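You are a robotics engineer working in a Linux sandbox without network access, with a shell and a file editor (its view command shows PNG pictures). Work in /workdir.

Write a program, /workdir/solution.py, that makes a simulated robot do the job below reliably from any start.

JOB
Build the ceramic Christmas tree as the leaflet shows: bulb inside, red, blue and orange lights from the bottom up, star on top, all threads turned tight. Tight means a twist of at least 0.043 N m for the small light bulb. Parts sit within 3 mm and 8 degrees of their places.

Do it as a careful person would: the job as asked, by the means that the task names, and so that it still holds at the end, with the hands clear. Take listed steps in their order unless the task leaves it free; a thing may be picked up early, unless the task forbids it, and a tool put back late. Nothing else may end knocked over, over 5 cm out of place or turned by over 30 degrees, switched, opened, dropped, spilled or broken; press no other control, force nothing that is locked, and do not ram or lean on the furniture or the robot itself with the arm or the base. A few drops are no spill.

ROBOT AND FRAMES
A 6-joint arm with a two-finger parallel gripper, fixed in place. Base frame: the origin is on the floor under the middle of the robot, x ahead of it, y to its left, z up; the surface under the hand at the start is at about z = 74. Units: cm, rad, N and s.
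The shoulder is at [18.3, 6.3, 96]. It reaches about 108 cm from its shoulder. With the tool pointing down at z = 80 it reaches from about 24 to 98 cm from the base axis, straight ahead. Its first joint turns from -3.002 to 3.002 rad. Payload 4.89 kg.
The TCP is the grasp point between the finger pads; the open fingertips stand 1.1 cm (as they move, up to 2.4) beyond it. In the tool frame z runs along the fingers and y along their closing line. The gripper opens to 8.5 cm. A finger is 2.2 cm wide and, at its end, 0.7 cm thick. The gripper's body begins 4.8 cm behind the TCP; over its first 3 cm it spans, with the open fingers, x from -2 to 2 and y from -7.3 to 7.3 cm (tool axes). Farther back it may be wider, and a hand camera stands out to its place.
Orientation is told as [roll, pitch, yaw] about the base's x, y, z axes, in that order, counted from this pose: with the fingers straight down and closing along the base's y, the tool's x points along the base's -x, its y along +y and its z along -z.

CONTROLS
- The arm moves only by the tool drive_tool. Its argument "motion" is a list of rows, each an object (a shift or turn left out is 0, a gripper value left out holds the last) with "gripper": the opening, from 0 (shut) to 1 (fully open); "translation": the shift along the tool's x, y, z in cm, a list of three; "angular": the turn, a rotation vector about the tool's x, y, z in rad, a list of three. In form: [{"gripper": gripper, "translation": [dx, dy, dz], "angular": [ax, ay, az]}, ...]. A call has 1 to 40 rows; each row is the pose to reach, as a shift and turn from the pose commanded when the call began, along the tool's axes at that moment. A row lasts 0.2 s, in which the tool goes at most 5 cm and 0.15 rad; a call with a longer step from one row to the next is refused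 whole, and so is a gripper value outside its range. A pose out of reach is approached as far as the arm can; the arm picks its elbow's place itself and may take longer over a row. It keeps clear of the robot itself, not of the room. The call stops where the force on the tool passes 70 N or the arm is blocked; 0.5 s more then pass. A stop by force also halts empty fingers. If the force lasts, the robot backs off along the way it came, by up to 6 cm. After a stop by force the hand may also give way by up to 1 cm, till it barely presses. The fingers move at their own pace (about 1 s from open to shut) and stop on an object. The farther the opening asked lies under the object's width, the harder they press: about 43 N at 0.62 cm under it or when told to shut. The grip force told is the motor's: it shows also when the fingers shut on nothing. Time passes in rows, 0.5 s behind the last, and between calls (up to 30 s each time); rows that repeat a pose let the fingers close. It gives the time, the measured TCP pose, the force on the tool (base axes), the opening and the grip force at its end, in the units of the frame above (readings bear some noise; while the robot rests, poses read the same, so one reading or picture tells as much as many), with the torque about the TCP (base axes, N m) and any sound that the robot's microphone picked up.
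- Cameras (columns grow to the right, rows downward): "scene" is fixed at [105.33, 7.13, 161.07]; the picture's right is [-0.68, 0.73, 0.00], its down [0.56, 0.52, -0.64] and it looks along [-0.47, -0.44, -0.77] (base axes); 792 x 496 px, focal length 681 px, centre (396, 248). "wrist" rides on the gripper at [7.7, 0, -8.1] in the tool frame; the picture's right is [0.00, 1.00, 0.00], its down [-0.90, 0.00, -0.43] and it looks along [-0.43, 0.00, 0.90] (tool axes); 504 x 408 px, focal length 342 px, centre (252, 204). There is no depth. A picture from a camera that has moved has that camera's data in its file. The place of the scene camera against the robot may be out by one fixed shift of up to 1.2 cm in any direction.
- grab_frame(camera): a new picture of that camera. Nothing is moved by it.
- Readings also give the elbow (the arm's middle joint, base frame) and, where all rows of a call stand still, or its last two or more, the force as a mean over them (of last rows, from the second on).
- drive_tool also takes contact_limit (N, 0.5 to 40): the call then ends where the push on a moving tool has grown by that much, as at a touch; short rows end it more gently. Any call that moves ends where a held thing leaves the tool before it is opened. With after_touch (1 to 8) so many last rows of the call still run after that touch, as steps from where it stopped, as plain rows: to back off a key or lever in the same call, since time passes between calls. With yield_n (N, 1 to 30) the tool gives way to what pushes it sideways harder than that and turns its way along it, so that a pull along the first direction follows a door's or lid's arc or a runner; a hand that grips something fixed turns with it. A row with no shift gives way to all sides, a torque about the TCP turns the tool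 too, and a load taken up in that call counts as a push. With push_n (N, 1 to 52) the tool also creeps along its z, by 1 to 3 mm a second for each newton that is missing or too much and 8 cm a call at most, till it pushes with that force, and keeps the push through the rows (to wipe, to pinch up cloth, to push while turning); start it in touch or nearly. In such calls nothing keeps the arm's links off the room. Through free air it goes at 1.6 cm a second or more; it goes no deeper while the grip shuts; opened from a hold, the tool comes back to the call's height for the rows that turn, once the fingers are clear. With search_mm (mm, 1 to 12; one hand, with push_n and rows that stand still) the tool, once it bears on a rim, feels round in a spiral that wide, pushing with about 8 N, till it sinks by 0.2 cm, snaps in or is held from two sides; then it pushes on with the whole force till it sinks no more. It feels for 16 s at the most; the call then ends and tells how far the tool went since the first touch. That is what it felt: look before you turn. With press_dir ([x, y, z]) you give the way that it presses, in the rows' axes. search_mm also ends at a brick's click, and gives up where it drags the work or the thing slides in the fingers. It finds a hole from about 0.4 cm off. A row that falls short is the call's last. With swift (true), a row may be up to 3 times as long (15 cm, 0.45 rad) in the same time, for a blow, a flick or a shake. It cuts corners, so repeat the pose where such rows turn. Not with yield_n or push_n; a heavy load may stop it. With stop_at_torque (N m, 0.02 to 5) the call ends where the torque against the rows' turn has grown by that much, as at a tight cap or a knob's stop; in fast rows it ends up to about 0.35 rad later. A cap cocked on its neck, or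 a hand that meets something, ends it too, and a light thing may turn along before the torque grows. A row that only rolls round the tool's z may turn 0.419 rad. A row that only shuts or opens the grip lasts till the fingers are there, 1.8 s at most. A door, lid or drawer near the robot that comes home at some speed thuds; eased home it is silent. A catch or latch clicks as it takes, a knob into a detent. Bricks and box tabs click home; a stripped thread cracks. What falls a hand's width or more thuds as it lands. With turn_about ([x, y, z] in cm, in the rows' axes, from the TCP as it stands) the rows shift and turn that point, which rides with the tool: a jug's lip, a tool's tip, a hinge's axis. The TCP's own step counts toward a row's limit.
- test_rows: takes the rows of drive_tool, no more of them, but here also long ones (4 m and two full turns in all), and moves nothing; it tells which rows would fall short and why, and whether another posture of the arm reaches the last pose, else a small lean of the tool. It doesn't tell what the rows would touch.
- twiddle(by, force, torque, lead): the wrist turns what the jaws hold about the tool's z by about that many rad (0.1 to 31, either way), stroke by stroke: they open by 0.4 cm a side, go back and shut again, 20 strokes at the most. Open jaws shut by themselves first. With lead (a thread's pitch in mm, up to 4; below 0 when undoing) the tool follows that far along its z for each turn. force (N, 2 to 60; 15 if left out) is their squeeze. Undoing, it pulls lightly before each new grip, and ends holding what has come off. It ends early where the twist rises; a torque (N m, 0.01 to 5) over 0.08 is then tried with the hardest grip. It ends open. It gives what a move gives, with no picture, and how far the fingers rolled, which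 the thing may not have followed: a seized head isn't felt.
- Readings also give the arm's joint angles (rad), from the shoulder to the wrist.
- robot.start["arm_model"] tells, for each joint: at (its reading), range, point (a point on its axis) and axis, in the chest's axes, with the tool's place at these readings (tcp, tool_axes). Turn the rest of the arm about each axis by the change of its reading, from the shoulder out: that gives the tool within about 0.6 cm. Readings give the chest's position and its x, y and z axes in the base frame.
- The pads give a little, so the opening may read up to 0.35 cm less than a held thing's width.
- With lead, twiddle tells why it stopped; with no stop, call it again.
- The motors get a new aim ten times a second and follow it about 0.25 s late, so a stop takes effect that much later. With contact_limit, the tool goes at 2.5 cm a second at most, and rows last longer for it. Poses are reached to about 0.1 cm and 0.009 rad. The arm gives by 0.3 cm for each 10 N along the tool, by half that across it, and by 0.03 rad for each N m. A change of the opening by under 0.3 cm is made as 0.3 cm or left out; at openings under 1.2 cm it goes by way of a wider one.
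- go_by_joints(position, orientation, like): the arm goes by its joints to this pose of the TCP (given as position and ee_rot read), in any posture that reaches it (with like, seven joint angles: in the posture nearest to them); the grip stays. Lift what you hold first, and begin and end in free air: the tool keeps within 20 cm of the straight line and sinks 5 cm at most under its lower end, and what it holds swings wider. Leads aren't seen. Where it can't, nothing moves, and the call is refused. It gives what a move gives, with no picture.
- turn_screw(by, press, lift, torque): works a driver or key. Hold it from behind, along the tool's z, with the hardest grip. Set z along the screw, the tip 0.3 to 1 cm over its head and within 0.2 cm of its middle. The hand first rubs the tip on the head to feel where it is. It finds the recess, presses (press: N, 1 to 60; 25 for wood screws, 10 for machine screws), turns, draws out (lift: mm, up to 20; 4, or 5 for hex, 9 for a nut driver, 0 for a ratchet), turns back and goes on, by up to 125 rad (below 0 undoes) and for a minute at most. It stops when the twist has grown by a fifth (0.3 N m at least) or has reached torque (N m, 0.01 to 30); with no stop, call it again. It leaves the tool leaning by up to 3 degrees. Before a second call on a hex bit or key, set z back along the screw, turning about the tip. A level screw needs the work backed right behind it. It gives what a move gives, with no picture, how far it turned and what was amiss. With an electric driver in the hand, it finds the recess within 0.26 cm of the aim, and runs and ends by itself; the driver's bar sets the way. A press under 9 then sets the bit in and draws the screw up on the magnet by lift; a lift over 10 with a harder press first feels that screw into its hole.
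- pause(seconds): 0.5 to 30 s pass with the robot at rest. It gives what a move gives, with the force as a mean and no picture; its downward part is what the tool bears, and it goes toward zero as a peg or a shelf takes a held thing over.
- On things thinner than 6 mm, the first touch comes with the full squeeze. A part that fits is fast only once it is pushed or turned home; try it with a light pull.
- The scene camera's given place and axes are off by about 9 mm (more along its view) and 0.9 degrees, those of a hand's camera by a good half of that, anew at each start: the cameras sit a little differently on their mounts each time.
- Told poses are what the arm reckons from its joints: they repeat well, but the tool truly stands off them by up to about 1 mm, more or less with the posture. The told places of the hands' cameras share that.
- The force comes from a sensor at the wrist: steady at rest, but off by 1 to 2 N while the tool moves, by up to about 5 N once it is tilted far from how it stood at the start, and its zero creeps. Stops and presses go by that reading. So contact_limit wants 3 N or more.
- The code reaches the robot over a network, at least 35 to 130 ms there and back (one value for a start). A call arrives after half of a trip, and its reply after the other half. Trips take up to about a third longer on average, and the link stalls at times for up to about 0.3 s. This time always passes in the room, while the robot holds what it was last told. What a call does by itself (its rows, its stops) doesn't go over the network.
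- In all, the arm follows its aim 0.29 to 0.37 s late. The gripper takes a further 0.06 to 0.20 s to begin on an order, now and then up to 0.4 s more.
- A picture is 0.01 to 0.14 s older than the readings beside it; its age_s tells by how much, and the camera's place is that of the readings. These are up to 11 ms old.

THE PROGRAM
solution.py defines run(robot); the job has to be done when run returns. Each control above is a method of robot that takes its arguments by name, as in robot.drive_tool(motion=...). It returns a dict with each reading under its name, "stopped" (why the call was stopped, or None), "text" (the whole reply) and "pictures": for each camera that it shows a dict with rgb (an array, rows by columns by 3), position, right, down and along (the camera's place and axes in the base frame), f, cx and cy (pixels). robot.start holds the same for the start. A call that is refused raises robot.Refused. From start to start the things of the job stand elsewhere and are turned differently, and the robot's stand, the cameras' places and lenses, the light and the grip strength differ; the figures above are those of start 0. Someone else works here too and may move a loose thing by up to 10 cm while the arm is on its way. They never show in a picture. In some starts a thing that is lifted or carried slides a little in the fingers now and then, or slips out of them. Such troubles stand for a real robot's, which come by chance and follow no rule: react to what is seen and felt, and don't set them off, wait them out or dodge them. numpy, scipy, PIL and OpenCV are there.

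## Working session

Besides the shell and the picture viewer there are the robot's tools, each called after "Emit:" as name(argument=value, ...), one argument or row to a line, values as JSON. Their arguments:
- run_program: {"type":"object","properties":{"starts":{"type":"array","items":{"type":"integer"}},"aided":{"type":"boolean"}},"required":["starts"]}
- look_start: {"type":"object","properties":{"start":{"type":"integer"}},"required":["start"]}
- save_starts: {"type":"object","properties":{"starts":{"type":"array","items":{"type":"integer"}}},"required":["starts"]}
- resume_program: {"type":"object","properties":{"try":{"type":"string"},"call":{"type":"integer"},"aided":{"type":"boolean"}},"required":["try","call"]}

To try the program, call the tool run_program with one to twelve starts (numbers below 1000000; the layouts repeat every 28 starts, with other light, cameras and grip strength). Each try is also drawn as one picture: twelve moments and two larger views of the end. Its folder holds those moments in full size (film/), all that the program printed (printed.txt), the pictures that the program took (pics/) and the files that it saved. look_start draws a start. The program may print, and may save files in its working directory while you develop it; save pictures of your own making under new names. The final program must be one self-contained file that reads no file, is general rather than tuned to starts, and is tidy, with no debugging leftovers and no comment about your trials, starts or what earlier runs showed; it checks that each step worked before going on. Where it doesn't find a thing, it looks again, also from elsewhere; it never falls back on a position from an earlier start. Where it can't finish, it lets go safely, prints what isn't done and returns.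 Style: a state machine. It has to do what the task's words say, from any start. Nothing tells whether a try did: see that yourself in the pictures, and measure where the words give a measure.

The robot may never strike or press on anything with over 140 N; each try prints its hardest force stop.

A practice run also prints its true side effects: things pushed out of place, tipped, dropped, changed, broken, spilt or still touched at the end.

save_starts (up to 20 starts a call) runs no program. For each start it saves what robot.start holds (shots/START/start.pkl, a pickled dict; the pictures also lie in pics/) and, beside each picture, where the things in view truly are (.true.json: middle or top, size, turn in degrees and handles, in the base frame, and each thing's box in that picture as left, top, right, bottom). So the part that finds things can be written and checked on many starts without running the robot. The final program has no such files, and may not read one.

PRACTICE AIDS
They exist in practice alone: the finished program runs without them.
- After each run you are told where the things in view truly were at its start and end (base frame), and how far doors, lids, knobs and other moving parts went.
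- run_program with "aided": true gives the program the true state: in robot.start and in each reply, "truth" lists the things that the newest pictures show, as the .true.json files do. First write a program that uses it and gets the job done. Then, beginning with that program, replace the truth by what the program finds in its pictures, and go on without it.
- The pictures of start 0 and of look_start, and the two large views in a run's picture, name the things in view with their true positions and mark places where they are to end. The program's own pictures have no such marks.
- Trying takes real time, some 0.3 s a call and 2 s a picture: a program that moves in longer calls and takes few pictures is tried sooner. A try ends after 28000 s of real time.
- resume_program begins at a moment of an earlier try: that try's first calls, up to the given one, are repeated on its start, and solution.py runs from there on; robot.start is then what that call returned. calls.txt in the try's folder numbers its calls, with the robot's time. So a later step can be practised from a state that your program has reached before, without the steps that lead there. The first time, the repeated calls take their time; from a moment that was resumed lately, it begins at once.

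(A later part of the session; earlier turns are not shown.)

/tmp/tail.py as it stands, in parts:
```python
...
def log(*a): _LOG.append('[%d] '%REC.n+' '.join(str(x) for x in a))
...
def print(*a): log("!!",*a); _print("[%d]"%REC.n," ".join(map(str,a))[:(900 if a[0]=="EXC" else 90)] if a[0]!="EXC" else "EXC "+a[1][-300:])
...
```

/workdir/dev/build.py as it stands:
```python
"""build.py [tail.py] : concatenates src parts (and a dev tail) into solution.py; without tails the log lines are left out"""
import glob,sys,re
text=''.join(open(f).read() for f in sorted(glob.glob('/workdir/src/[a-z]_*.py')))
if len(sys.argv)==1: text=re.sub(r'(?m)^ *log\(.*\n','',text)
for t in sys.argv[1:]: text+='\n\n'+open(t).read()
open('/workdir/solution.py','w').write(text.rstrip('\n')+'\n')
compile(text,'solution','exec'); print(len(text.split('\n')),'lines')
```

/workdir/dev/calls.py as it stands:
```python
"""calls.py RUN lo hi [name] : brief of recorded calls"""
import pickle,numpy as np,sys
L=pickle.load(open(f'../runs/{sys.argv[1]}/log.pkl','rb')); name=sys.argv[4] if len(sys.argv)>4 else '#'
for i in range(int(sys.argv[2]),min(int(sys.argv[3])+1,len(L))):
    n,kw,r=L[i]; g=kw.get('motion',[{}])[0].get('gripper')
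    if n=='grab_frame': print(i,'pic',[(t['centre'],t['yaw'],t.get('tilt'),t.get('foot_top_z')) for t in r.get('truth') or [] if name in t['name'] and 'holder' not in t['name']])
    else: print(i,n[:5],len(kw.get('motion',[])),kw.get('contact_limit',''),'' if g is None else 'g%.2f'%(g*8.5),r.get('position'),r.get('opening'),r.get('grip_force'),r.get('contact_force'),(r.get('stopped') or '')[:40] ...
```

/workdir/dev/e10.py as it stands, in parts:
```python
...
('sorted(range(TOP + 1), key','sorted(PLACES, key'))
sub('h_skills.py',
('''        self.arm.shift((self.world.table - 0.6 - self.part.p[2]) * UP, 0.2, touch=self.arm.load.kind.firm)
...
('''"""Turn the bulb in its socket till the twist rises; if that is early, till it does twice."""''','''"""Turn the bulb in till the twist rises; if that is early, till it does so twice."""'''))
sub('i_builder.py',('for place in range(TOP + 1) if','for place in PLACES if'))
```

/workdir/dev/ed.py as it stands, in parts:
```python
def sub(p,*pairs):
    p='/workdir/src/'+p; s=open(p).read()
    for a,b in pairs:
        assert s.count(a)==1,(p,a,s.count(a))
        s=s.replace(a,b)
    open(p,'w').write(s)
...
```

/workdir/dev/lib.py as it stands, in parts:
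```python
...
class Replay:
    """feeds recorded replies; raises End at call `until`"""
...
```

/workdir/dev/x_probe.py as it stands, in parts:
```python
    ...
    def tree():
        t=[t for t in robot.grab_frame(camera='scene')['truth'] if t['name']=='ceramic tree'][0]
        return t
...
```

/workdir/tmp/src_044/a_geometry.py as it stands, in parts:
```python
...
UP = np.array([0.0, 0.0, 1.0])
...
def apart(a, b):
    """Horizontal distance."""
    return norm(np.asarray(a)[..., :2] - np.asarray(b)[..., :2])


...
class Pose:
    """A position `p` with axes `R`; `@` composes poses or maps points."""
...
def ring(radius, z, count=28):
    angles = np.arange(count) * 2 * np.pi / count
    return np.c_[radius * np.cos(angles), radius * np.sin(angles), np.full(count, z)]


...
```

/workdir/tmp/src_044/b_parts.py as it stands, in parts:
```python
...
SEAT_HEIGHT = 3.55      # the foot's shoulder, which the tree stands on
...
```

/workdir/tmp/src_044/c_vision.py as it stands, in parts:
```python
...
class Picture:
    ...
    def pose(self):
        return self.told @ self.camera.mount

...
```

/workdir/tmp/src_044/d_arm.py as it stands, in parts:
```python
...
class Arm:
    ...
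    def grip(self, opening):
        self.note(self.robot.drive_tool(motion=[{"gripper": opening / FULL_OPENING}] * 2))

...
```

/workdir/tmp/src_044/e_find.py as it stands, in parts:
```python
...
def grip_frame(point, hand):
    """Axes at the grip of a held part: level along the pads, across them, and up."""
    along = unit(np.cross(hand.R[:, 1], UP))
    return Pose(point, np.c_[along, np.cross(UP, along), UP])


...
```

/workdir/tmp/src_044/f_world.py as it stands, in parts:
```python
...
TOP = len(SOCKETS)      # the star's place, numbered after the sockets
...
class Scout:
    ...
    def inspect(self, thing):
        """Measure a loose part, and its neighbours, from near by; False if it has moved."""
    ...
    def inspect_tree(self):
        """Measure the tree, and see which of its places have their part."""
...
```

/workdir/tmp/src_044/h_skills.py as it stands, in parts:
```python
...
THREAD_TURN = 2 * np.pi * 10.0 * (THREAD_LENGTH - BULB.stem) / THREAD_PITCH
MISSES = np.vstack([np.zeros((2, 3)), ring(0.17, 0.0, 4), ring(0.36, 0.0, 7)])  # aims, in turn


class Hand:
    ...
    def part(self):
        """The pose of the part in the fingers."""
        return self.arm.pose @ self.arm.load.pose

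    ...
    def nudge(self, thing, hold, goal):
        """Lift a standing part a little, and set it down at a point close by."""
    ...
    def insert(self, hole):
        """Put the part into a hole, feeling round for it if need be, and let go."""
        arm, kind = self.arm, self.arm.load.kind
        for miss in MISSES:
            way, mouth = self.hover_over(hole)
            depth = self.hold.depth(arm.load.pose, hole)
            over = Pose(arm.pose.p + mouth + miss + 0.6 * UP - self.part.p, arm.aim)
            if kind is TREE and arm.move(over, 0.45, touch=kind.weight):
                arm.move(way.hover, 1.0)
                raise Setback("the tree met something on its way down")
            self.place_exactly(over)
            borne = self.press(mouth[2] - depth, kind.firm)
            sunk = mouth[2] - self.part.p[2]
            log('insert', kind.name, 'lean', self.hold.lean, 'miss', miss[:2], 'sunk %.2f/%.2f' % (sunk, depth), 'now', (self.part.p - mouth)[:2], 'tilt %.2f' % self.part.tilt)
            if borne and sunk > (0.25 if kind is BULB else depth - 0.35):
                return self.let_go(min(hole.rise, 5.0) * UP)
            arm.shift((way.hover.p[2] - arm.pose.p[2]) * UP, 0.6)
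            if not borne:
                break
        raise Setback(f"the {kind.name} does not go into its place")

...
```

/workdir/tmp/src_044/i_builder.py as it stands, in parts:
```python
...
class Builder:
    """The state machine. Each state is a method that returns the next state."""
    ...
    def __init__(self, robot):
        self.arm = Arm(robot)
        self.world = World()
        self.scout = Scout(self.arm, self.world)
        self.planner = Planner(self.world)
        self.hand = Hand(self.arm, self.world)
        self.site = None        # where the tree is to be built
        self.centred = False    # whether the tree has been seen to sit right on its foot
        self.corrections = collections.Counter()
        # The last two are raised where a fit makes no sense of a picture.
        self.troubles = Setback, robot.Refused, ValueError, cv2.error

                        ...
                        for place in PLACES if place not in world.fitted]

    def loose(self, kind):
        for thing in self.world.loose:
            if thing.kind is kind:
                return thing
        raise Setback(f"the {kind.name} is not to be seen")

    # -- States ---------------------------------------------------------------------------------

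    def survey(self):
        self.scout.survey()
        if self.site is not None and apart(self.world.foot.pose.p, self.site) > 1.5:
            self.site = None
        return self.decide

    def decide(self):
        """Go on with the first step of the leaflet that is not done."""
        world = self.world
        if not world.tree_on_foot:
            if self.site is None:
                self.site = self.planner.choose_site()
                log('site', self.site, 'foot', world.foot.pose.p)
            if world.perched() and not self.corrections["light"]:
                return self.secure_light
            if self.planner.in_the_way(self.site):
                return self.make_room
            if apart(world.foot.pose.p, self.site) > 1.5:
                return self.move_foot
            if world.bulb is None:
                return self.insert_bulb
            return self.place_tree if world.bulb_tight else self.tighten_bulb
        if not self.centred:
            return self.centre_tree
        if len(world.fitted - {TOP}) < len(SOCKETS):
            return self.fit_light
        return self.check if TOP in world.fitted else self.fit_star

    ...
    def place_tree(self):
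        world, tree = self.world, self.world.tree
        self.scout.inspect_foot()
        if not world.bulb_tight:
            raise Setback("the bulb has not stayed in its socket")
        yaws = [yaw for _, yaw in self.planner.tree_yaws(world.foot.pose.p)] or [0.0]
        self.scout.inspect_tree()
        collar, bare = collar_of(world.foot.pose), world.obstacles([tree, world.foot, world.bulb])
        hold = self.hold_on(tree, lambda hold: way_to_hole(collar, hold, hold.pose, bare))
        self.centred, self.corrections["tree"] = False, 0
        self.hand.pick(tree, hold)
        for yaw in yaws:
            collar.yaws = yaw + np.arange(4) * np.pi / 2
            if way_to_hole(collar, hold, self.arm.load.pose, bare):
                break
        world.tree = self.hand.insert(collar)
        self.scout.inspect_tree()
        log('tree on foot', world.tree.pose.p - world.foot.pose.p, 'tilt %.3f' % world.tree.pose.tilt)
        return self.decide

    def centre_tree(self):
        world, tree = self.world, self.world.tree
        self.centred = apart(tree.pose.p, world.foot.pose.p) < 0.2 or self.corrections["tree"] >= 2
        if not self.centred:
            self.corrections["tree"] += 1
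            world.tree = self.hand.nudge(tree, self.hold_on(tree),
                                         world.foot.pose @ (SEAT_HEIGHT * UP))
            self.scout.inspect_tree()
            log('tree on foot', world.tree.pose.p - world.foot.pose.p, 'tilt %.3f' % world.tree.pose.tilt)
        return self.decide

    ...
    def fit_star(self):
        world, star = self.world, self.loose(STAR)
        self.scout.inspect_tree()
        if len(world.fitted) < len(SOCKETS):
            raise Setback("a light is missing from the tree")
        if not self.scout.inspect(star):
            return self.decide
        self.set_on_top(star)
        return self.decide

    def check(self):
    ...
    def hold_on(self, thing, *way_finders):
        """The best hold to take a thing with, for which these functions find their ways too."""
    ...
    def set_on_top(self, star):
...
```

```bash
cd /workdir/dev; cp -r ../src ../tmp/src_045_before_edit; python - <<'EOF'
from ed import *
sub('h_skills.py',
 ("MISSES = np.vstack([np.zeros((2, 3)), ring(0.17, 0.0, 4), ring(0.36, 0.0, 7)])  # aims, in turn\n",
  "# Aims round a hole, in turn and in the axes of the grip. The camera judges worst along its view.\n"
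  "AIMS = np.vstack([np.outer([0.03, 0.15, 0.03], [1.0, 0.0, 0.0]), ring(0.2, 0.0, 4),\n"
  "                  ring(0.36, 0.0, 7)])\n"),
 ("        for miss in MISSES:\n", "        for aim in AIMS:\n"),
 ("            over = Pose(arm.pose.p + mouth + miss + 0.6 * UP - self.part.p, arm.aim)\n",
  "            target = grip_frame(mouth, arm.pose) @ (aim + 0.6 * UP)\n"
  "            over = Pose(arm.pose.p + target - self.part.p, arm.aim)\n"),
 ("'miss', miss[:2]", "'miss', aim[:2]"),
)
sub('i_builder.py',
 ("        self.centred = False    # whether the tree has been seen to sit right on its foot\n", ""),
 ("        if not self.centred:\n            return self.centre_tree\n", "        if self.off_centre():\n            return self.centre_tree\n"),
 ("        self.centred, self.corrections[\"tree\"] = False, 0\n", "        self.corrections[\"tree\"] = 0\n"),
 ("""        self.centred = apart(tree.pose.p, world.foot.pose.p) < 0.2 or self.corrections["tree"] >= 2
        if not self.centred:
            self.corrections["tree"] += 1
            world.tree = self.hand.nudge(tree, self.hold_on(tree),
                                         world.foot.pose @ (SEAT_HEIGHT * UP))
            self.scout.inspect_tree()
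            log('tree on foot', world.tree.pose.p - world.foot.pose.p, 'tilt %.3f' % world.tree.pose.tilt)
""", """        self.corrections["tree"] += 1
        world.tree = self.hand.nudge(tree, self.hold_on(tree), world.foot.pose @ (SEAT_HEIGHT * UP))
        self.scout.inspect_tree()
        log('tree on foot', world.tree.pose.p - world.foot.pose.p, 'tilt %.3f' % world.tree.pose.tilt)
"""),
 ("""        if not self.scout.inspect(star):
            return self.decide
        self.set_on_top(star)
        return self.decide
""", """        log('tree before star', world.tree.pose.p - world.foot.pose.p)
        if not self.off_centre() and self.scout.inspect(star):
            self.set_on_top(star)
        return self.decide
"""),
 ("""    # -- States ---""", """    def off_centre(self):
        \"\"\"Whether the tree, which has some play on its collar, is to be set right on the foot.\"\"\"
        world = self.world
        if TOP in world.fitted or self.corrections["tree"] >= (4 if world.fitted else 2):
            return False
        return 0.18 < apart(world.tree.pose.p, world.foot.pose.p) < (1.0 if world.fitted else 3.5)

    # -- States ---"""),
)
EOF
grep -h "tree on foot" ../runs/04[45]_*/log.txt; cat tr.py | head -40
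```

```text
[216] tree on foot [0.02 0.04 3.55] tilt 0.003
[189] tree on foot [-0.01 -0.04  3.55] tilt 0.001
[245] tree on foot [ 0.13 -0.1   3.56] tilt 0.001
[157] tree on foot [0.05 0.01 3.59] tilt 0.001
[216] tree on foot [ 0.06 -0.03  3.6 ] tilt 0.004
[190] tree on foot [-0.06 -0.04  3.57] tilt 0.001
[125] tree on foot [-0.02 -0.11  3.56] tilt 0.001
[135] tree on foot [0.1  0.09 3.59] tilt 0.000
[191] tree on foot [-0.02  0.09  3.58] tilt 0.001
[240] tree on foot [ 0.05 -0.14  3.51] tilt 0.001
[189] tree on foot [-0.02 -0.04  3.51] tilt 0.001
[177] tree on foot [ 0.01 -0.02  3.54] tilt 0.003
[201] tree on foot [-0.05 -0.01  3.54] tilt 0.001
"""tr.py RUNPREFIX : jumps of true places while not near the TCP; and slides while held"""
from lib import *
for d in sorted(glob.glob(f'/workdir/runs/{sys.argv[1]}*')):
    r=Replay(d.split('/')[-1]); prev=None; out=[]
    for n,(name,kw,rep) in enumerate(r.log):
        if 'position' in rep: pose=Pose(rep['position'],Rotation.from_euler('xyz',rep['ee_rot']).as_matrix()@FINGERS_DOWN); op=rep['opening']; gf=rep['grip_force']
        T=rep.get('truth')
        if not T: continue
        if prev is None: prev={}
        for nm in {t['name'] for t in T}:
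            cur=[np.array(t['centre']) for t in T if t['name']==nm]; old=prev.setdefault(nm,[])
            for t,c in zip([t for t in T if t['name']==nm],cur):
                held=gf>3 and 'holder' not in nm and norm(((pose.inverse()@c)-[0,0,1.8])*[1,3,1])<(13 if nm=='ceramic tree' else 5 if 'foot' in nm else 1.7)
                loc=pose.inverse()@c
                if held:
                    h=prev.get('held')
                    if h is not None and h[0]==nm and norm(loc-h[1])>0.22: out.append(f'[{n}] slide {nm} {(loc-h[1]).round(2)} world {(pose.R@(loc-h[1])).round(2)} tilt {t["tilt"]} op {op}')
                    if h is None or h[0]!=nm or norm(loc-h[1])>0.22: prev['held']=(nm,loc)
                    prev['seen']=n
                elif not any(norm(c-o)<0.6 for o in old):
                    if len(old)>=(4 if 'peg light' in nm and 'holder' not in nm else 1) and n-prev.get('seen',-9)>2 and not ('bulb' in nm and t['tilt']<3): out.append(f'[{n}] new {nm} {c} tilt {t["tilt"]}')
                    old.append(c)
        if gf<3: prev['held']=None
    print('== '+d.split('/')[-1],*out[:12],sep='\n   ')
```

```bash
cd /workdir
cat > dev/x_recentre.py <<'EOF'
_off = Builder.off_centre
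def _forced(self):
    if len(self.world.fitted) == 12 and not self.corrections["forced"]:
        if self.corrections["tree"] > getattr(self, "_before", 99):
            self.corrections["forced"] = 1
            return _off(self)
        self._before = self.corrections["tree"]
        return True
    return _off(self)
Builder.off_centre = _forced
EOF
cat dev/rec.py dev/x_recentre.py > /tmp/tail.py; python dev/build.py /tmp/tail.py
```

```text
2659 lines
```

Emit:
run_program(
  starts=[205],
  aided=true,
)

```text
start 205: the program ran to its end; ended at 1218 s after 537 calls; force stops 0; side effects: none; picture: runs/046_start205/film.png
truly, at the start (base frame, cm): ceramic tree foot middle [73.6, -35.1, 76.8], turned -82.0 degrees; ceramic tree middle [101.4, -45.8, 83.9], turned 57.0 degrees; red peg light middle [36.8, -71.9, 75.9], turned -19.0 degrees; red peg light middle [26.4, -50.0, 75.9], turned 57.0 degrees; red peg light middle [30.1, -68.7, 75.9], turned -128.0 degrees; red peg light middle [63.9, -65.6, 75.9], turned -124.0 degrees; blue peg light middle [65.8, -62.1, 75.9], turned 111.0 degrees; blue peg light middle [46.7, -56.6, 75.9], turned 40.0 degrees; blue peg light middle [46.7, -26.2, 75.9], turned -50.0 degrees; blue peg light middle [54.7, -34.5, 75.9], turned -12.0 degrees; orange peg light middle [55.8, -44.8, 75.9], turned -16.0 degrees; orange peg light middle [58.4, -59.3, 75.9], turned 166.0 degrees; orange peg light middle [57.4, -51.3, 75.9], turned -53.0 degrees; orange peg light middle [62.7, -54.3, 75.9], turned 51.0 degrees; tree star middle [50.6, -63.3, 78.1], turned 164.0 degrees; small light bulb middle [60.5, -40.0, 75.1], turned 85.0 degrees
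truly, at the end (base frame, cm): ceramic tree foot middle [73.7, -35.0, 76.8], turned -95.0 degrees; ceramic tree middle [73.7, -35.1, 87.5], turned 76.0 degrees; red peg light middle [71.6, -43.2, 81.9], turned 105.0 degrees; red peg light middle [75.8, -27.1, 81.9], turned 94.0 degrees; red peg light middle [65.7, -33.0, 81.9], turned -53.0 degrees; red peg light middle [81.8, -37.2, 81.9], turned 115.0 degrees; blue peg light middle [67.5, -36.0, 86.9], turned 176.0 degrees; blue peg light middle [72.9, -28.9, 86.9], turned 24.0 degrees; blue peg light middle [80.0, -34.2, 86.9], turned -177.0 degrees; blue peg light middle [74.6, -41.4, 86.9], turned 151.0 degrees; orange peg light middle [77.5, -32.8, 91.5], turned -106.0 degrees; orange peg light middle [76.0, -38.9, 91.5], turned -17.0 degrees; orange peg light middle [69.9, -37.4, 91.5], turned 52.0 degrees; orange peg light middle [71.5, -31.4, 91.5], turned 48.0 degrees; tree star middle [73.8, -35.1, 99.6], turned 169.0 degrees
[115] place_tree: the arm stopped: stopped in row 8: the held thing left the tool; the commanded
[537] The tree is built.
cpu 104 calls 537
```

```bash
cd /workdir; grep -v "held " runs/046_start205/log.txt | grep -v STATE | cut -c1-170 | head -60; cd dev; python tr.py 046
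```

```text
[50] calibrated 168 median 0.08 doubt 0.019 [-0.01 -0.29 -0.13] 73.94799777070212
[56] site [ 73.65 -35.15  73.97] foot [ 73.65 -35.15  73.97]
[69] share 0.53 0.56
[74] insert bulb lean 1.0 miss [0.03 0.  ] sunk 0.75/0.90 now [-0.    0.03] tilt 0.01
[90] twiddle 6.004 None [-0.01  0.08 -0.2 ] [-0.02, -0.08, 0.0]
[91] twiddle 6.004 None [-0.    0.07 -0.4 ] [-0.1, -0.04, 0.01]
[92] twiddle 6.004 None [-0.    0.08 -0.6 ] [-0.01, 0.04, 0.02]
[93] twiddle 0.646 the twist at the wrist rose to the torque asked for [ 0.03  0.13 -0.55] [0.06, 0.0, 0.01]
[186] insert tree lean 0.8 miss [0.03 0.  ] sunk 1.13/1.15 now [ 0.06 -0.03] tilt 0.00
[197] tree on foot [ 0.04 -0.03  3.56] tilt 0.001
[211] share 0.68 0.71
[215] insert red light lean 0.25 miss [0.03 0.  ] sunk 1.26/1.15 now [ 0.07 -0.02] tilt 0.00
[234] share 0.61 0.58
[236] insert red light lean 0.25 miss [0.03 0.  ] sunk 1.18/1.15 now [-0.02  0.01] tilt 0.01
[254] share 0.76 0.76
[258] insert red light lean 0.25 miss [0.03 0.  ] sunk 0.24/1.15 now [-0.    0.03] tilt 0.01
[261] share 0.78 0.78
[265] insert red light lean 0.25 miss [0.15 0.  ] sunk 1.29/1.15 now [0.08 0.14] tilt 0.01
[283] share 0.66 0.68
[285] insert red light lean 0.12 miss [0.03 0.  ] sunk 1.26/1.15 now [-0.05 -0.01] tilt 0.01
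[303] share 0.70 0.68
[305] insert blue light lean 0.25 miss [0.03 0.  ] sunk 1.13/1.15 now [ 0.02 -0.01] tilt 0.01
[323] share 0.57 0.58
[325] insert blue light lean 0.25 miss [0.03 0.  ] sunk 1.22/1.15 now [ 0.07 -0.03] tilt 0.00
[344] share 0.64 0.64
[348] insert blue light lean 0.25 miss [0.03 0.  ] sunk 0.17/1.15 now [0.01 0.11] tilt 0.00
[351] share 0.66 0.69
[353] insert blue light lean 0.25 miss [0.15 0.  ] sunk 1.27/1.15 now [-0.01  0.12] tilt 0.00
[371] share 0.55 0.51
[374] insert blue light lean 0.12 miss [0.03 0.  ] sunk 1.26/1.15 now [-0.03 -0.03] tilt 0.03
[396] share 0.93 0.91
[398] insert orange light lean 0.12 miss [0.03 0.  ] sunk 1.18/1.15 now [ 0.02 -0.05] tilt 0.01
[421] share 0.79 0.77
[423] insert orange light lean 0.12 miss [0.03 0.  ] sunk 1.26/1.15 now [0.07 0.04] tilt 0.00
[441] share 0.90 0.89
[444] insert orange light lean 0.12 miss [0.03 0.  ] sunk 1.21/1.15 now [ 0.01 -0.02] tilt 0.01
[463] share 0.83 0.83
[466] insert orange light lean 0.12 miss [0.03 0.  ] sunk 1.22/1.15 now [0.01 0.05] tilt 0.01
[490] tree on foot [ 0.09 -0.1   3.65] tilt 0.001
[498] tree before star [ 0.05 -0.09  3.68]
[513] share 0.71 0.72
[515] share 0.65 0.69
[519] insert star lean 0.2 miss [0.03 0.  ] sunk 1.39/1.25 now [ 0.1  -0.01] tilt 0.01
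[536] star [0.05 0.08 0.06] askew 0.052 tilt 0.010
[537] !! The tree is built.
== 046_start205
```

View /workdir/runs/046_start205/film.png

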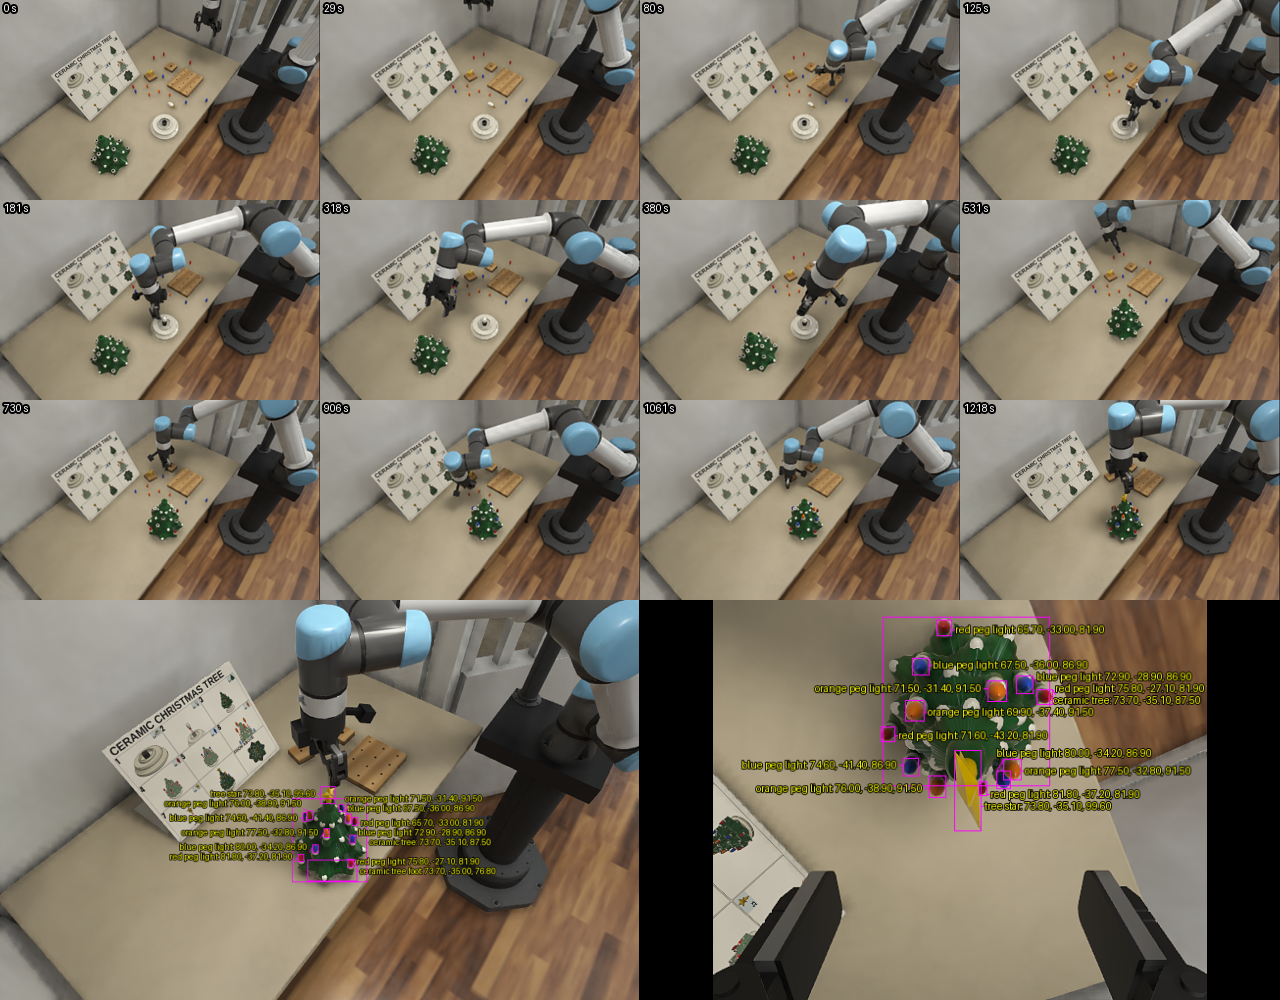

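```bash
cd /workdir/dev; python calls.py 046_start205 104 122; sed -n 1,400p ../runs/046_start205/log.txt | sed -n '14,30p' | cut -c1-200; python - <<'EOF'
from lib import *
r=Replay('046_start205')
for n in range(100,190):
    name,kw,rep=r.log[n]
    T=rep.get('truth')
    if T:
        for t in T:
            if t['name']=='ceramic tree': print(n,name,t['centre'],t['tilt'],t.get('turn'),rep.get('opening'),rep.get('grip_force'))
EOF
```

```text
104 pic []
105 drive 7   [93.88, -42.15, 101.41] 8.53 0.1 [-0.9, 0.4, -0.3] 
106 pic []
107 drive 2  g4.64 [93.88, -42.15, 101.42] 4.64 0.0 [-1.0, 0.7, -0.6] 
108 drive 7   [97.46, -43.29, 99.2] 4.64 0.0 [-2.1, 1.8, 1.2] 
109 pic []
110 drive 4   [98.06, -43.75, 97.77] 4.64 0.1 [-2.0, 2.1, 0.8] 
111 drive 13 5.0  [100.39, -45.15, 93.74] 4.64 0.1 [-1.9, 1.6, 0.6] 
112 drive 2  g0.00 [100.38, -45.15, 93.74] 2.64 38.4 [-1.9, 1.7, 0.7] 
113 drive 5   [100.35, -45.2, 94.98] 2.64 38.5 [-1.7, 2.0, -4.2] 
114 pic []
115 drive 8   [97.35, -43.21, 99.23] 0.0 12.4 [-1.6, 1.5, 1.2] stopped in row 8: the held thing left th
116 drive 2  g2.40 [97.35, -43.21, 99.25] 2.41 0.0 [-1.6, 1.7, 1.4] 
117 drive 11   [80.47, -32.44, 108.92] 2.41 0.1 [-0.4, -0.5, -0.7] 
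118 pic []
119 drive 9   [71.19, -35.36, 113.22] 2.41 0.1 [0.0, 0.1, -0.7] 
120 drive 2  g8.50 [71.19, -35.35, 113.22] 8.47 0.0 [0.0, 0.1, -0.8] 
121 pic []
122 drive 7   [60.25, -52.26, 114.11] 8.47 0.0 [-0.5, -0.7, -0.3] 
[93] twiddle 0.646 the twist at the wrist rose to the torque asked for [ 0.03  0.13 -0.55] [0.06, 0.0, 0.01]
[95] STATE decide
[95] STATE place_tree
[114] held tree [ 0.2  -0.04 -0.06] turn [-0.    0.01  0.01]
[115] !! place_tree: the arm stopped: stopped in row 8: the held thing left the tool; the commanded pose is now the measured one
[115] STATE recover
[116] STATE survey
[161] STATE decide
[161] STATE place_tree
[180] held tree [ 0.1  -0.04 -0.03] turn [ 0. -0. -0.]
[183] held tree [ 0.08 -0.01 -0.02] turn [ 0. -0. -0.]
[186] insert tree lean 0.8 miss [0.03 0.  ] sunk 1.13/1.15 now [ 0.06 -0.03] tilt 0.00
[197] tree on foot [ 0.04 -0.03  3.56] tilt 0.001
[197] STATE decide
[197] STATE fit_light
[211] share 0.68 0.71
[211] held red light [-0.   -0.06 -0.03] turn [-0. -0. -0.]
100 grab_frame [101.4, -45.8, 83.9] 0 None None None
101 drive_tool [101.4, -45.8, 83.9] 0 None 8.53 0.0
102 grab_frame [101.4, -45.8, 83.9] 0 None None None
103 drive_tool [101.4, -45.8, 83.9] 0 None 8.53 0.1
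104 grab_frame [101.4, -45.8, 83.9] 0 None None None
105 drive_tool [101.4, -45.8, 83.9] 0 None 8.53 0.1
106 grab_frame [101.4, -45.8, 83.9] 0 None None None
107 drive_tool [101.4, -45.8, 83.9] 0 None 4.64 0.0
108 drive_tool [101.4, -45.8, 83.9] 0 None 4.64 0.0
109 grab_frame [101.4, -45.8, 83.9] 0 None None None
110 drive_tool [101.4, -45.8, 83.9] 0 None 4.64 0.1
111 drive_tool [101.4, -45.8, 83.9] 0 None 4.64 0.1
112 drive_tool [101.4, -45.8, 84.0] 0 None 2.64 38.4
113 drive_tool [101.4, -45.8, 85.2] 0 None 2.64 38.5
114 grab_frame [101.4, -45.8, 85.2] 0 None None None
115 drive_tool [98.2, -43.9, 83.9] 0 None 0.0 12.4
116 drive_tool [98.2, -43.9, 83.9] 0 None 2.41 0.0
117 drive_tool [98.2, -43.9, 83.9] 0 None 2.41 0.1
118 grab_frame [98.2, -43.9, 83.9] 0 None None None
119 drive_tool [98.2, -43.9, 83.9] 0 None 2.41 0.1
120 drive_tool [98.2, -43.9, 83.9] 0 None 8.47 0.0
121 grab_frame [98.2, -43.9, 83.9] 0 None None None
122 drive_tool [98.2, -43.9, 83.9] 0 None 8.47 0.0
123 grab_frame [98.2, -43.9, 83.9] 0 None None None
124 drive_tool [98.2, -43.9, 83.9] 0 None 8.47 0.0
125 grab_frame [98.2, -43.9, 83.9] 0 None None None
126 drive_tool [98.2, -43.9, 83.9] 0 None 8.47 0.1
127 grab_frame [98.2, -43.9, 83.9] 0 None None None
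128 drive_tool [98.2, -43.9, 83.9] 0 None 8.47 0.0
129 grab_frame [98.2, -43.9, 83.9] 0 None None None
130 drive_tool [98.2, -43.9, 83.9] 0 None 8.47 0.1
131 grab_frame [98.2, -43.9, 83.9] 0 None None None
132 drive_tool [98.2, -43.9, 83.9] 0 None 8.47 0.0
133 drive_tool [98.2, -43.9, 83.9] 0 None 8.47 0.1
134 grab_frame [98.2, -43.9, 83.9] 0 None None None
135 drive_tool [98.2, -43.9, 83.9] 0 None 8.47 0.1
136 grab_frame [98.2, -43.9, 83.9] 0 None None None
137 drive_tool [98.2, -43.9, 83.9] 0 None 8.47 0.0
138 grab_frame [98.2, -43.9, 83.9] 0 None None None
139 drive_tool [98.2, -43.9, 83.9] 0 None 8.47 0.0
140 drive_tool [98.2, -43.9, 83.9] 0 None 8.47 0.1
141 grab_frame [98.2, -43.9, 83.9] 0 None None None
142 drive_tool [98.2, -43.9, 83.9] 0 None 8.47 0.0
143 grab_frame [98.2, -43.9, 83.9] 0 None None None
144 drive_tool [98.2, -43.9, 83.9] 0 None 8.47 0.1
145 drive_tool [98.2, -43.9, 83.9] 0 None 8.47 0.0
146 grab_frame [98.2, -43.9, 83.9] 0 None None None
147 drive_tool [98.2, -43.9, 83.9] 0 None 8.47 0.1
148 grab_frame [98.2, -43.9, 83.9] 0 None None None
149 drive_tool [98.2, -43.9, 83.9] 0 None 8.47 0.0
150 grab_frame [98.2, -43.9, 83.9] 0 None None None
151 drive_tool [98.2, -43.9, 83.9] 0 None 8.47 0.1
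152 grab_frame [98.2, -43.9, 83.9] 0 None None None
153 drive_tool [98.2, -43.9, 83.9] 0 None 8.47 0.1
154 grab_frame [98.2, -43.9, 83.9] 0 None None None
155 drive_tool [98.2, -43.9, 83.9] 0 None 8.47 0.0
156 grab_frame [98.2, -43.9, 83.9] 0 None None None
157 drive_tool [98.2, -43.9, 83.9] 0 None 8.47 0.2
158 grab_frame [98.2, -43.9, 83.9] 0 None None None
159 drive_tool [98.2, -43.9, 83.9] 0 None 8.47 0.1
160 drive_tool [98.2, -43.9, 83.9] 0 None 8.47 0.0
161 grab_frame [98.2, -43.9, 83.9] 0 None None None
162 drive_tool [98.2, -43.9, 83.9] 0 None 8.47 0.1
163 grab_frame [98.2, -43.9, 83.9] 0 None None None
164 drive_tool [98.2, -43.9, 83.9] 0 None 8.47 0.1
165 grab_frame [98.2, -43.9, 83.9] 0 None None None
166 drive_tool [98.2, -43.9, 83.9] 0 None 8.47 0.0
167 grab_frame [98.2, -43.9, 83.9] 0 None None None
168 drive_tool [98.2, -43.9, 83.9] 0 None 8.47 0.1
169 grab_frame [98.2, -43.9, 83.9] 0 None None None
170 drive_tool [98.2, -43.9, 83.9] 0 None 8.47 0.1
171 grab_frame [98.2, -43.9, 83.9] 0 None None None
172 drive_tool [98.2, -43.9, 83.9] 0 None 4.67 0.0
173 drive_tool [98.2, -43.9, 83.9] 0 None 4.67 0.1
174 grab_frame [98.2, -43.9, 83.9] 0 None None None
175 drive_tool [98.2, -43.9, 83.9] 0 None 4.67 0.0
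176 drive_tool [98.2, -43.9, 83.9] 0 None 4.67 0.0
177 drive_tool [98.2, -43.9, 83.9] 0 None 4.67 0.0
178 drive_tool [98.2, -43.9, 83.9] 0 None 2.61 39.1
179 drive_tool [98.3, -43.9, 85.2] 0 None 2.61 38.3
180 grab_frame [98.3, -43.9, 85.2] 0 None None None
181 drive_tool [98.2, -43.9, 89.4] 0 None 2.61 39.5
182 drive_tool [73.5, -35.2, 95.5] 0 None 2.61 38.3
183 grab_frame [73.5, -35.2, 95.5] 0 None None None
184 drive_tool [73.7, -35.0, 89.3] 0 None 2.61 38.3
185 drive_tool [73.7, -35.0, 89.3] 0 None 2.61 38.6
186 drive_tool [73.7, -35.1, 87.6] 0 None 2.61 39.2
187 drive_tool [73.7, -35.1, 87.5] 0 None 4.64 0.1
188 drive_tool [73.7, -35.1, 87.5] 0 None 4.64 0.0
189 drive_tool [73.7, -35.1, 87.5] 0 None 4.64 0.0
```

```bash
cd /workdir; cat src/d_arm.py
```

```text
# ---------------------------------------------------------------------------------------------
# The room that the arm takes
# ---------------------------------------------------------------------------------------------

ARM_BASE = np.array([6.0, 0.0, 96.0])
UPPER_ARM, FOREARM = 42.5, 39.2
WRIST_SIDE, WRIST_BACK, HAND_LENGTH = 13.4, 10.0, 24.22
FULL_OPENING = 8.5
WRIST_CAMERA = Pose([7.7, 0.0, -8.1], np.array([[0.0, -0.902, -0.431], [1.0, 0.0, 0.0],
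                                                [0.0, -0.431, 0.902]]))


def fingertip(opening):
    """How far the fingers stand out beyond the TCP."""
    return np.sqrt(5.7 ** 2 - (opening / 2 - 0.6) ** 2) - 3.3


def finger_pieces(opening):
    """Corner points of the convex pieces of both fingers, in the tool frame."""
    inner, tip = opening / 2, fingertip(opening)
    pad = [(inner, tip), (inner + 0.75, tip), (inner + 1.35, tip - 0.7), (inner, tip - 4.0),
           (inner + 1.35, tip - 4.0)]
    links = [(inner + 0.3, tip - 3.7), (inner + 3.5, tip - 4.0), (7.0, -6.0), (0.5, -6.0)]
    return [np.array([[x, side * y, z] for x in (-half, half) for y, z in piece])
            for side in (-1, 1) for piece, half in ((pad, 1.1), (links, 1.95))]


@functools.lru_cache(maxsize=64)
def hand_balls(opening):
    """Spheres (x, y, z, radius) that cover the hand, in the tool frame."""
    inner, tip = opening / 2, fingertip(opening)
    knuckle, elbow = (inner + 2.6, tip - 4.9), (5.5 + 0.1 * opening, -6.2)
    finger = [((inner + 0.35, tip - 0.33), (inner + 0.35, tip - 3.4), 0.42, (-0.77, 0.0, 0.77)),
              ((inner + 0.85, tip - 1.2), (inner + 0.85, tip - 3.8), 0.6, (-0.58, 0.58)),
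              ((inner + 1.2, tip - 4.6), knuckle, 1.15, (-1.1, 1.1)),
              (knuckle, elbow, 1.25, (-1.0, 1.0)),
              ((1.3, -6.0), (inner + 1.2, tip - 4.6), 1.15, (-1.1, 1.1)),
              ((1.2, -6.9), (4.8, -7.6), 2.4, (0.0,))]
    balls = [(x, side * y, z, radius) for start, end, radius, columns in finger
             for y, z in line(start, end, 1.3 * radius) for x in columns for side in (-1, 1)]
    balls += [(0.0, 0.0, z, 4.4) for z in (-11.2, -13.5)]
    balls += [(x, 0.0, z, 2.1) for x in (7.5, 9.0) for z in (-8.7, -10.2)] + [(5.2, 0, -12, 2.0)]
    balls += [(-4.2, y, z, 1.7) for y in (-0.9, 0.9) for z in (-8.9, -11.0)]
    return np.array(balls)


class Posture:
    """How the arm stands for each of a list of tool poses."""

    LINK_RADIUS = 5.4

    def __init__(self, poses):
        self.p = np.array([pose.p for pose in poses])
        self.R = np.array([pose.R for pose in poses])
        axis = self.R[:, :, 2]
        wrist = self.p - HAND_LENGTH * axis
        distance = np.maximum(apart(wrist, ARM_BASE), WRIST_SIDE + 1.0)
        self.pan = bearing((wrist - ARM_BASE).T) - np.arcsin(WRIST_SIDE / distance)
        ahead = np.c_[np.cos(self.pan), np.sin(self.pan), np.zeros(len(poses))]
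        left = np.cross(UP, ahead)
        back = unit(np.cross(left, axis))
        self.roll = -bearing(np.einsum("ni,nij->jn", back, self.R))
        corner = wrist + WRIST_BACK * back
        end = corner - WRIST_SIDE * left
        span = norm(end - ARM_BASE)
        rise = np.arctan2(end[:, 2] - ARM_BASE[2], np.sum((end - ARM_BASE) * ahead, 1)) + np.arccos(
            np.clip((UPPER_ARM ** 2 + span ** 2 - FOREARM ** 2) / (2 * UPPER_ARM * span), -1, 1))
        elbow = ARM_BASE + UPPER_ARM * (np.cos(rise)[:, None] * ahead + np.sin(rise)[:, None] * UP)
        self.links = np.stack([end + (elbow - end) * share for share in (0.15, 0.3, 0.45, 0.6)]
                              + [corner - left * step for step in (0.0, 4.5, 9.0, 14.0)]
                              + [wrist + back * step for step in (5.0, 11.5)]
                              + [wrist + axis * step for step in (-1.5, 3.0, 7.0)], 1)
        # What is left, roughly in cm, before a joint limit or a singular posture is met.
        self.spare = np.min([UPPER_ARM + FOREARM - 0.6 - span, span - 22.0, distance - 24.0,
                             30.0 * (0.88 - np.abs(np.sum(axis * left, 1))),
                             15.0 * (2.95 - np.abs(self.roll))], 0)


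class Fence:
    """The part of the floor plan in which no wall can stand: the table and a convex area."""

    CELL = 0.5
    CORNER = ARM_BASE[:2] - 160.0

    def __init__(self, table, area, margin):
        self.table = table
        plan = np.zeros((640, 640), np.uint8)
        for points in (table, area):
            paint_hull(plan, (points - self.CORNER) / self.CELL)
        inside, outside = (cv2.distanceTransform(part, cv2.DIST_L2, 5) for part in (plan, 1 - plan))
        self.depths = (inside - outside) * self.CELL - margin

    def depth(self, points):
        cells = np.clip((points[..., :2] - self.CORNER) / self.CELL + 0.5, 0, 639).astype(int)
        return self.depths[cells[..., 1], cells[..., 0]]


class Obstacles:
    """Points on things, a level below which nothing may go, and a fence that keeps off walls."""

    FAR = 3.0

    def __init__(self, points, floor, fence):
        self.points, self.floor, self.fence = cKDTree(points), floor, fence

    def ball_gaps(self, centres, radii, raised=0.0):
        """The least gap for each row of spheres, up to FAR."""
        radii = np.broadcast_to(radii, centres.shape[1])
        gaps = np.minimum(centres[..., 2] - self.floor - raised, self.fence.depth(centres))
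        for group in (radii < 1.5, radii >= 1.5):
            if group.any():
                gaps[:, group] = np.minimum(gaps[:, group], self.points.query(
                    centres[:, group], distance_upper_bound=radii[group].max() + self.FAR)[0])
        return np.minimum((gaps - radii).min(1), self.FAR)

    def gaps(self, poses, opening, load=None, raised=0.0):
        """The room left round arm, hand and load at each pose; -inf where it is out of reach."""
        posture, balls = Posture(poses), hand_balls(round(opening, 1))
        if load is not None:
            balls = np.vstack([balls, np.c_[load.pose @ load.kind.balls[:, :3],
                                            load.kind.balls[:, 3]]])
        gaps, able = np.full(len(poses), -np.inf), posture.spare > 0
        if able.any():
            centres = posture.p[able, None] + balls[:, :3] @ posture.R[able].transpose(0, 2, 1)
            links = self.ball_gaps(posture.links[able], Posture.LINK_RADIUS, raised)
            gaps[able] = np.minimum(self.ball_gaps(centres, balls[:, 3], raised), links)
        return gaps

    def in_sight(self, eyes, targets, skip=1.5):
        """Whether each line of sight is free, up to `skip` before its target."""
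        eyes, targets = np.broadcast_arrays(np.atleast_2d(eyes), np.atleast_2d(targets))
        steps = np.arange(skip, 30.0, 0.7)[:, None]
        spots = targets[:, None] + unit(eyes - targets)[:, None] * steps
        blocked = np.isfinite(self.points.query(spots, distance_upper_bound=0.55)[0])
        return ~(blocked & (steps[:, 0] < norm(eyes - targets)[:, None])).any(1)


# ---------------------------------------------------------------------------------------------
# Paths. A station is (x, y, z, heading, lean, side lean), the heading unwound as the wrist is.
# ---------------------------------------------------------------------------------------------

def station(pose):
    posture = Posture([pose])
    heading, pitch, side = Rotation.from_matrix(pose.R @ FINGERS_DOWN).as_euler("ZYX")
    unwound = posture.pan[0] - posture.roll[0]
    return np.r_[pose.p, unwound + wrap(heading - unwound), -pitch, side]


def poses_at(stations):
    turns = Rotation.from_euler("ZYX", stations[:, 3:] * [1.0, -1.0, 1.0]).as_matrix()
    return [Pose(place, turn @ FINGERS_DOWN) for place, turn in zip(stations[:, :3], turns)]


def effort(a, b):
    """About how far the parts of the hand move between stations."""
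    return norm((a - b) * [1.0, 1.0, 1.0, 9.0, 20.0, 20.0])


def detour_stations(start, goal, table, keep_lean):
    """Stations over both ends and round the middle of a way."""
    stations = []
    for end in (start, goal):
        inward = np.r_[unit((ARM_BASE - end[:3]) * [1.0, 1.0, 0.0]), 0.0, 0.0, 0.0]
        back = np.r_[-poses_at(end[None])[0].axis, 0.0, 0.0, 0.0]
        stations += [end + back * step for step in (4.0, 10.0)]
        stations += [end + np.eye(6)[2] * rise + inward * rise * slope
                     for rise in (2.5, 5.0, 9.0, 14.0, 20.0, 28.0) for slope in (0.0, 0.5)]
    spread = np.random.default_rng(0)
    for _ in range(110):
        middle = start + (goal - start) * spread.uniform()
        middle[:2] += spread.normal(0.0, 11.0, 2)
        middle[2] = max(middle[2], table + spread.uniform(8.0, 36.0))
        if not keep_lean:
            middle[3] = start[3] + (goal[3] - start[3]) * spread.uniform()
            middle[4:] *= spread.integers(2)
        stations.append(middle)
    return np.array(stations)


def find_path(start, goal, obstacles, opening, load=None):
    """Stations that lead from one pose to another with room to spare, or None."""
    ends = np.array([station(start), station(goal)])
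    keep_lean = load is not None and load.kind in (TREE, FOOT)

    def gaps(stations):
        return obstacles.gaps(poses_at(stations), opening, load, raised)

    def roomy(stations, margin):
        """Near a tight end less room is asked for."""
        away = effort(stations[:, None], ends)
        needed = np.minimum(at_ends + 0.5 * away, 0.85 * np.maximum(at_ends, 0) + 0.1 * away) - 0.1
        return (gaps(stations) >= np.minimum(needed.min(1), margin)) | (away[:, 0] < 1.5)

    bare = Obstacles(ARM_BASE[None], obstacles.floor, obstacles.fence)
    raised = np.clip(bare.gaps([start, goal], opening, load).min() - 0.5, 0.0, 2.5)
    at_ends = gaps(ends)
    if not np.isfinite(at_ends[1]):
        return None
    at_ends[0] = at_ends[0] if np.isfinite(at_ends[0]) else 0.5
    detours = detour_stations(*ends, obstacles.floor, keep_lean)
    for margin in (2.0, 0.7):
        nodes = np.vstack([ends, detours[roomy(detours, margin)]])
        costs, passed = effort(nodes[:, None], nodes) + 6.0, set()
        if load is not None:    # what slips out should land on the table
            brink = np.clip(8.0 - depth_within(obstacles.fence.table, nodes[:, :3]), 0.0, 12.0)
            costs += 3.0 * (brink[:, None] + brink)
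        for _ in range(300):
            lengths, towards = dijkstra(costs, indices=1, return_predecessors=True)
            if not np.isfinite(lengths[0]):
                break
            way = [0]
            while way[-1] != 1:
                way.append(towards[way[-1]])
            for a, b in zip(way, way[1:]):
                count = int(effort(nodes[a], nodes[b]) / 1.2) + 2
                if (a, b) not in passed and not roomy(np.linspace(nodes[a], nodes[b], count),
                                                      margin).all():
                    costs[a, b] = costs[b, a] = np.inf
                    break
                passed.add((a, b))
            else:
                return nodes[way]
    return None


# ---------------------------------------------------------------------------------------------
# The arm
# ---------------------------------------------------------------------------------------------

class Arm:
    """Moves the hand, takes pictures and keeps the newest readings."""

    def __init__(self, robot):
        self.robot = robot
        self.camera, self.scene_camera = Camera(), Camera()
        self.load = None        # the Thing in the fingers, its pose in the tool frame
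        self.aim = None         # the tool axes last commanded
        self.note(robot.start)

    def note(self, reply):
        turn = Rotation.from_euler("xyz", reply["ee_rot"]).as_matrix()
        self.pose = Pose(reply["position"], turn @ FINGERS_DOWN)
        self.opening = float(np.clip(reply["opening"], 0.0, FULL_OPENING))
        self.grip_force = reply["grip_force"]
        if self.aim is None or norm(rotation_vector(self.aim.T @ self.pose.R)) > 0.012:
            self.aim = self.pose.R
        return reply

    def follow(self, stations, pace, touch=None):
        """Go straight from station to station, `pace` cm a row. True if ended by a touch."""
        poses = []
        for a, b in zip(stations, stations[1:]):
            count = int(max(norm((b - a)[:3]) / pace,
                            np.abs(b - a)[3:].sum() / min(0.135, 0.05 * pace))) + 1
            poses += poses_at(np.linspace(a, b, count + 1)[1:])
            poses += poses[-1:]
        poses += poses[-1:]
        origin = Pose(self.pose.p, self.aim)
        options = {} if touch is None else {"contact_limit": touch}
        while poses:
            rows, turn = [], np.zeros(3)
            while poses and len(rows) < 40 and norm(turn) < 2.8:
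                last = poses.pop(0)
                step = origin.inverse() @ last
                turn = rotation_vector(step.R)
                rows.append({"translation": step.p.tolist(), "angular": turn.tolist()})
            origin, self.aim = last, last.R
            stop = self.note(self.robot.drive_tool(motion=rows, **options))["stopped"]
            if stop and touch is not None and "as was asked" in stop:
                return True
            if stop:
                raise Setback("the arm stopped: " + stop)
        return False

    def move(self, goal, pace=1.5, touch=None):
        return self.follow([station(Pose(self.pose.p, self.aim)), station(goal)], pace, touch)

    def shift(self, offset, pace=1.5, touch=None):
        return self.move(Pose(self.pose.p + offset, self.aim), pace, touch=touch)

    def travel(self, goal, obstacles, opening=None):
        if not self.try_travel(goal, obstacles, opening):
            raise Setback("no free way for the arm")

    def try_travel(self, goal, obstacles, opening=None):
        """Go to a pose by a way that keeps clear of everything; False if there is none."""
        if opening is not None and opening < self.opening - 0.3:
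            self.grip(opening)
        path = find_path(self.pose, goal, obstacles, self.opening, self.load)
        if path is None:
            return False
        heavy = self.load is not None and self.load.kind in (TREE, FOOT)
        self.follow(path, 1.8 if heavy else 4.4 if self.load is None else 3.5)
        if opening is not None and opening > self.opening + 0.3:
            self.grip(opening)
        return True

    def grip(self, opening):
        self.note(self.robot.drive_tool(motion=[{"gripper": opening / FULL_OPENING}] * 2))

    def picture(self):
        data = self.robot.grab_frame(camera="wrist")["pictures"]["wrist"]
        fingers = [self.pose @ piece for piece in finger_pieces(self.opening)]
        return Picture(data, self.camera, fingers)

    def scene_picture(self):
        data = self.robot.grab_frame(camera="scene")["pictures"]["scene"]
        return Picture(data, self.scene_camera)
```

```bash
cd /workdir; python dev/build.py; python dev/lint.py; grep -n "log(\|truth\|open(\|pickle\|start0\|TODO\|print(" solution.py; sed -n 1,60p solution.py; cp -r src tmp/src_047
```

```text
2608 lines
undefined set()
329:TABLE_CHROMA = np.array([0.09, -0.18])      # log(R/G) and log(B/G) of the table top
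337:    logs = np.log(image + 4.0)
2286:                print(f"{state.__name__}: {trouble}")
2293:                print("The tree is built.")
2476:                print(f"give_up: {trouble}")
2477:        print("Not done: " + (", ".join(self.undone()) or "the last check") + ".")
2598:                print(f"put_away: {trouble}")
"""Builds the ceramic Christmas tree: bulb, tree, red, blue and orange lights, star.

The hand camera is calibrated on the holes of the peg board. Every part is found by colour,
then measured by fitting its known shape to the edges in the pictures. Grasps and paths are
checked against a model of the arm and of all that stands on the table. `Builder` is the state
machine. Units are cm, rad and N, in the base frame unless said otherwise.
"""

import collections
import contextlib
import functools
import itertools

import cv2
import numpy as np
from scipy.optimize import least_squares
from scipy.sparse.csgraph import dijkstra
from scipy.spatial import ConvexHull, cKDTree
from scipy.spatial.transform import Rotation


class Setback(Exception):
    """A step did not work out; the table has to be looked over before going on."""


# ---------------------------------------------------------------------------------------------
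# Geometry
# ---------------------------------------------------------------------------------------------

UP = np.array([0.0, 0.0, 1.0])
FINGERS_DOWN = np.diag([-1.0, 1.0, -1.0])


def norm(vectors):
    return np.linalg.norm(vectors, axis=-1)


def unit(vectors):
    vectors = np.asarray(vectors, float)
    return vectors / np.maximum(norm(vectors), 1e-9)[..., None]


def wrap(angle, period=2 * np.pi):
    return (angle + period / 2) % period - period / 2


def bearing(vector):
    return np.arctan2(vector[1], vector[0])


def level(angle):
    """The horizontal unit vector with this bearing."""
    return np.array([np.cos(angle), np.sin(angle), 0.0])


def apart(a, b):
    """Horizontal distance."""
    return norm(np.asarray(a)[..., :2] - np.asarray(b)[..., :2])
```

Emit:
run_program(
  starts=[300],
)

```text
start 300: the program ran to its end; ended at 1302 s after 616 calls; force stops 0; side effects: none; picture: runs/047_start300/film.png
truly, at the start (base frame, cm): ceramic tree foot middle [65.2, -60.9, 76.8], turned -173.0 degrees; ceramic tree middle [87.1, -53.7, 83.9], turned 168.0 degrees; red peg light middle [54.3, -58.6, 75.9], turned -18.0 degrees; red peg light middle [52.4, -63.8, 75.9], turned 30.0 degrees; red peg light middle [49.0, -74.5, 75.9], turned -41.0 degrees; red peg light middle [20.9, -62.8, 75.9], turned -58.0 degrees; blue peg light middle [20.9, -51.5, 75.9], turned 2.0 degrees; blue peg light middle [50.1, -57.7, 75.9], turned -11.0 degrees; blue peg light middle [51.9, -46.9, 75.9], turned -62.0 degrees; blue peg light middle [60.2, -45.3, 75.9], turned 162.0 degrees; orange peg light middle [38.3, -61.4, 76.6], turned 87.0 degrees; orange peg light middle [62.1, -74.6, 75.9], turned -52.0 degrees; orange peg light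 middle [45.3, -43.0, 75.9], turned 131.0 degrees; orange peg light middle [28.6, -78.8, 75.9], turned -90.0 degrees; tree star middle [42.3, -68.0, 78.1], turned 152.0 degrees; small light bulb middle [19.9, -39.7, 75.1], turned -58.0 degrees
truly, at the end (base frame, cm): ceramic tree foot middle [64.3, -51.9, 76.8], turned -163.0 degrees; ceramic tree middle [64.3, -52.1, 87.5], turned 150.0 degrees; red peg light middle [60.0, -59.3, 81.9], turned 53.0 degrees; red peg light middle [71.4, -56.2, 81.9], turned -111.0 degrees; red peg light middle [57.1, -47.9, 81.9], turned -4.0 degrees; red peg light middle [68.5, -44.9, 81.9], turned -76.0 degrees; blue peg light middle [58.0, -51.2, 86.9], turned 96.0 degrees; blue peg light middle [63.4, -58.3, 86.9], turned 139.0 degrees; blue peg light middle [65.1, -45.9, 86.9], turned -104.0 degrees; blue peg light middle [70.5, -52.9, 86.9], turned -13.0 degrees; orange peg light middle [68.5, -51.0, 91.5], turned -89.0 degrees; orange peg light middle [63.1, -47.9, 91.5], turned -71.0 degrees; orange peg light middle [65.4, -56.3, 91.5], turned -63.0 degrees; orange peg light middle [60.1, -53.2, 91.5], turned 3.0 degrees; tree star middle [64.2, -52.0, 99.6], turned 146.0 degrees; star holder middle [42.3, -68.0, 75.0], turned 152.0 degrees
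fit_light: no free way to a place to look from
The tree is built.
```

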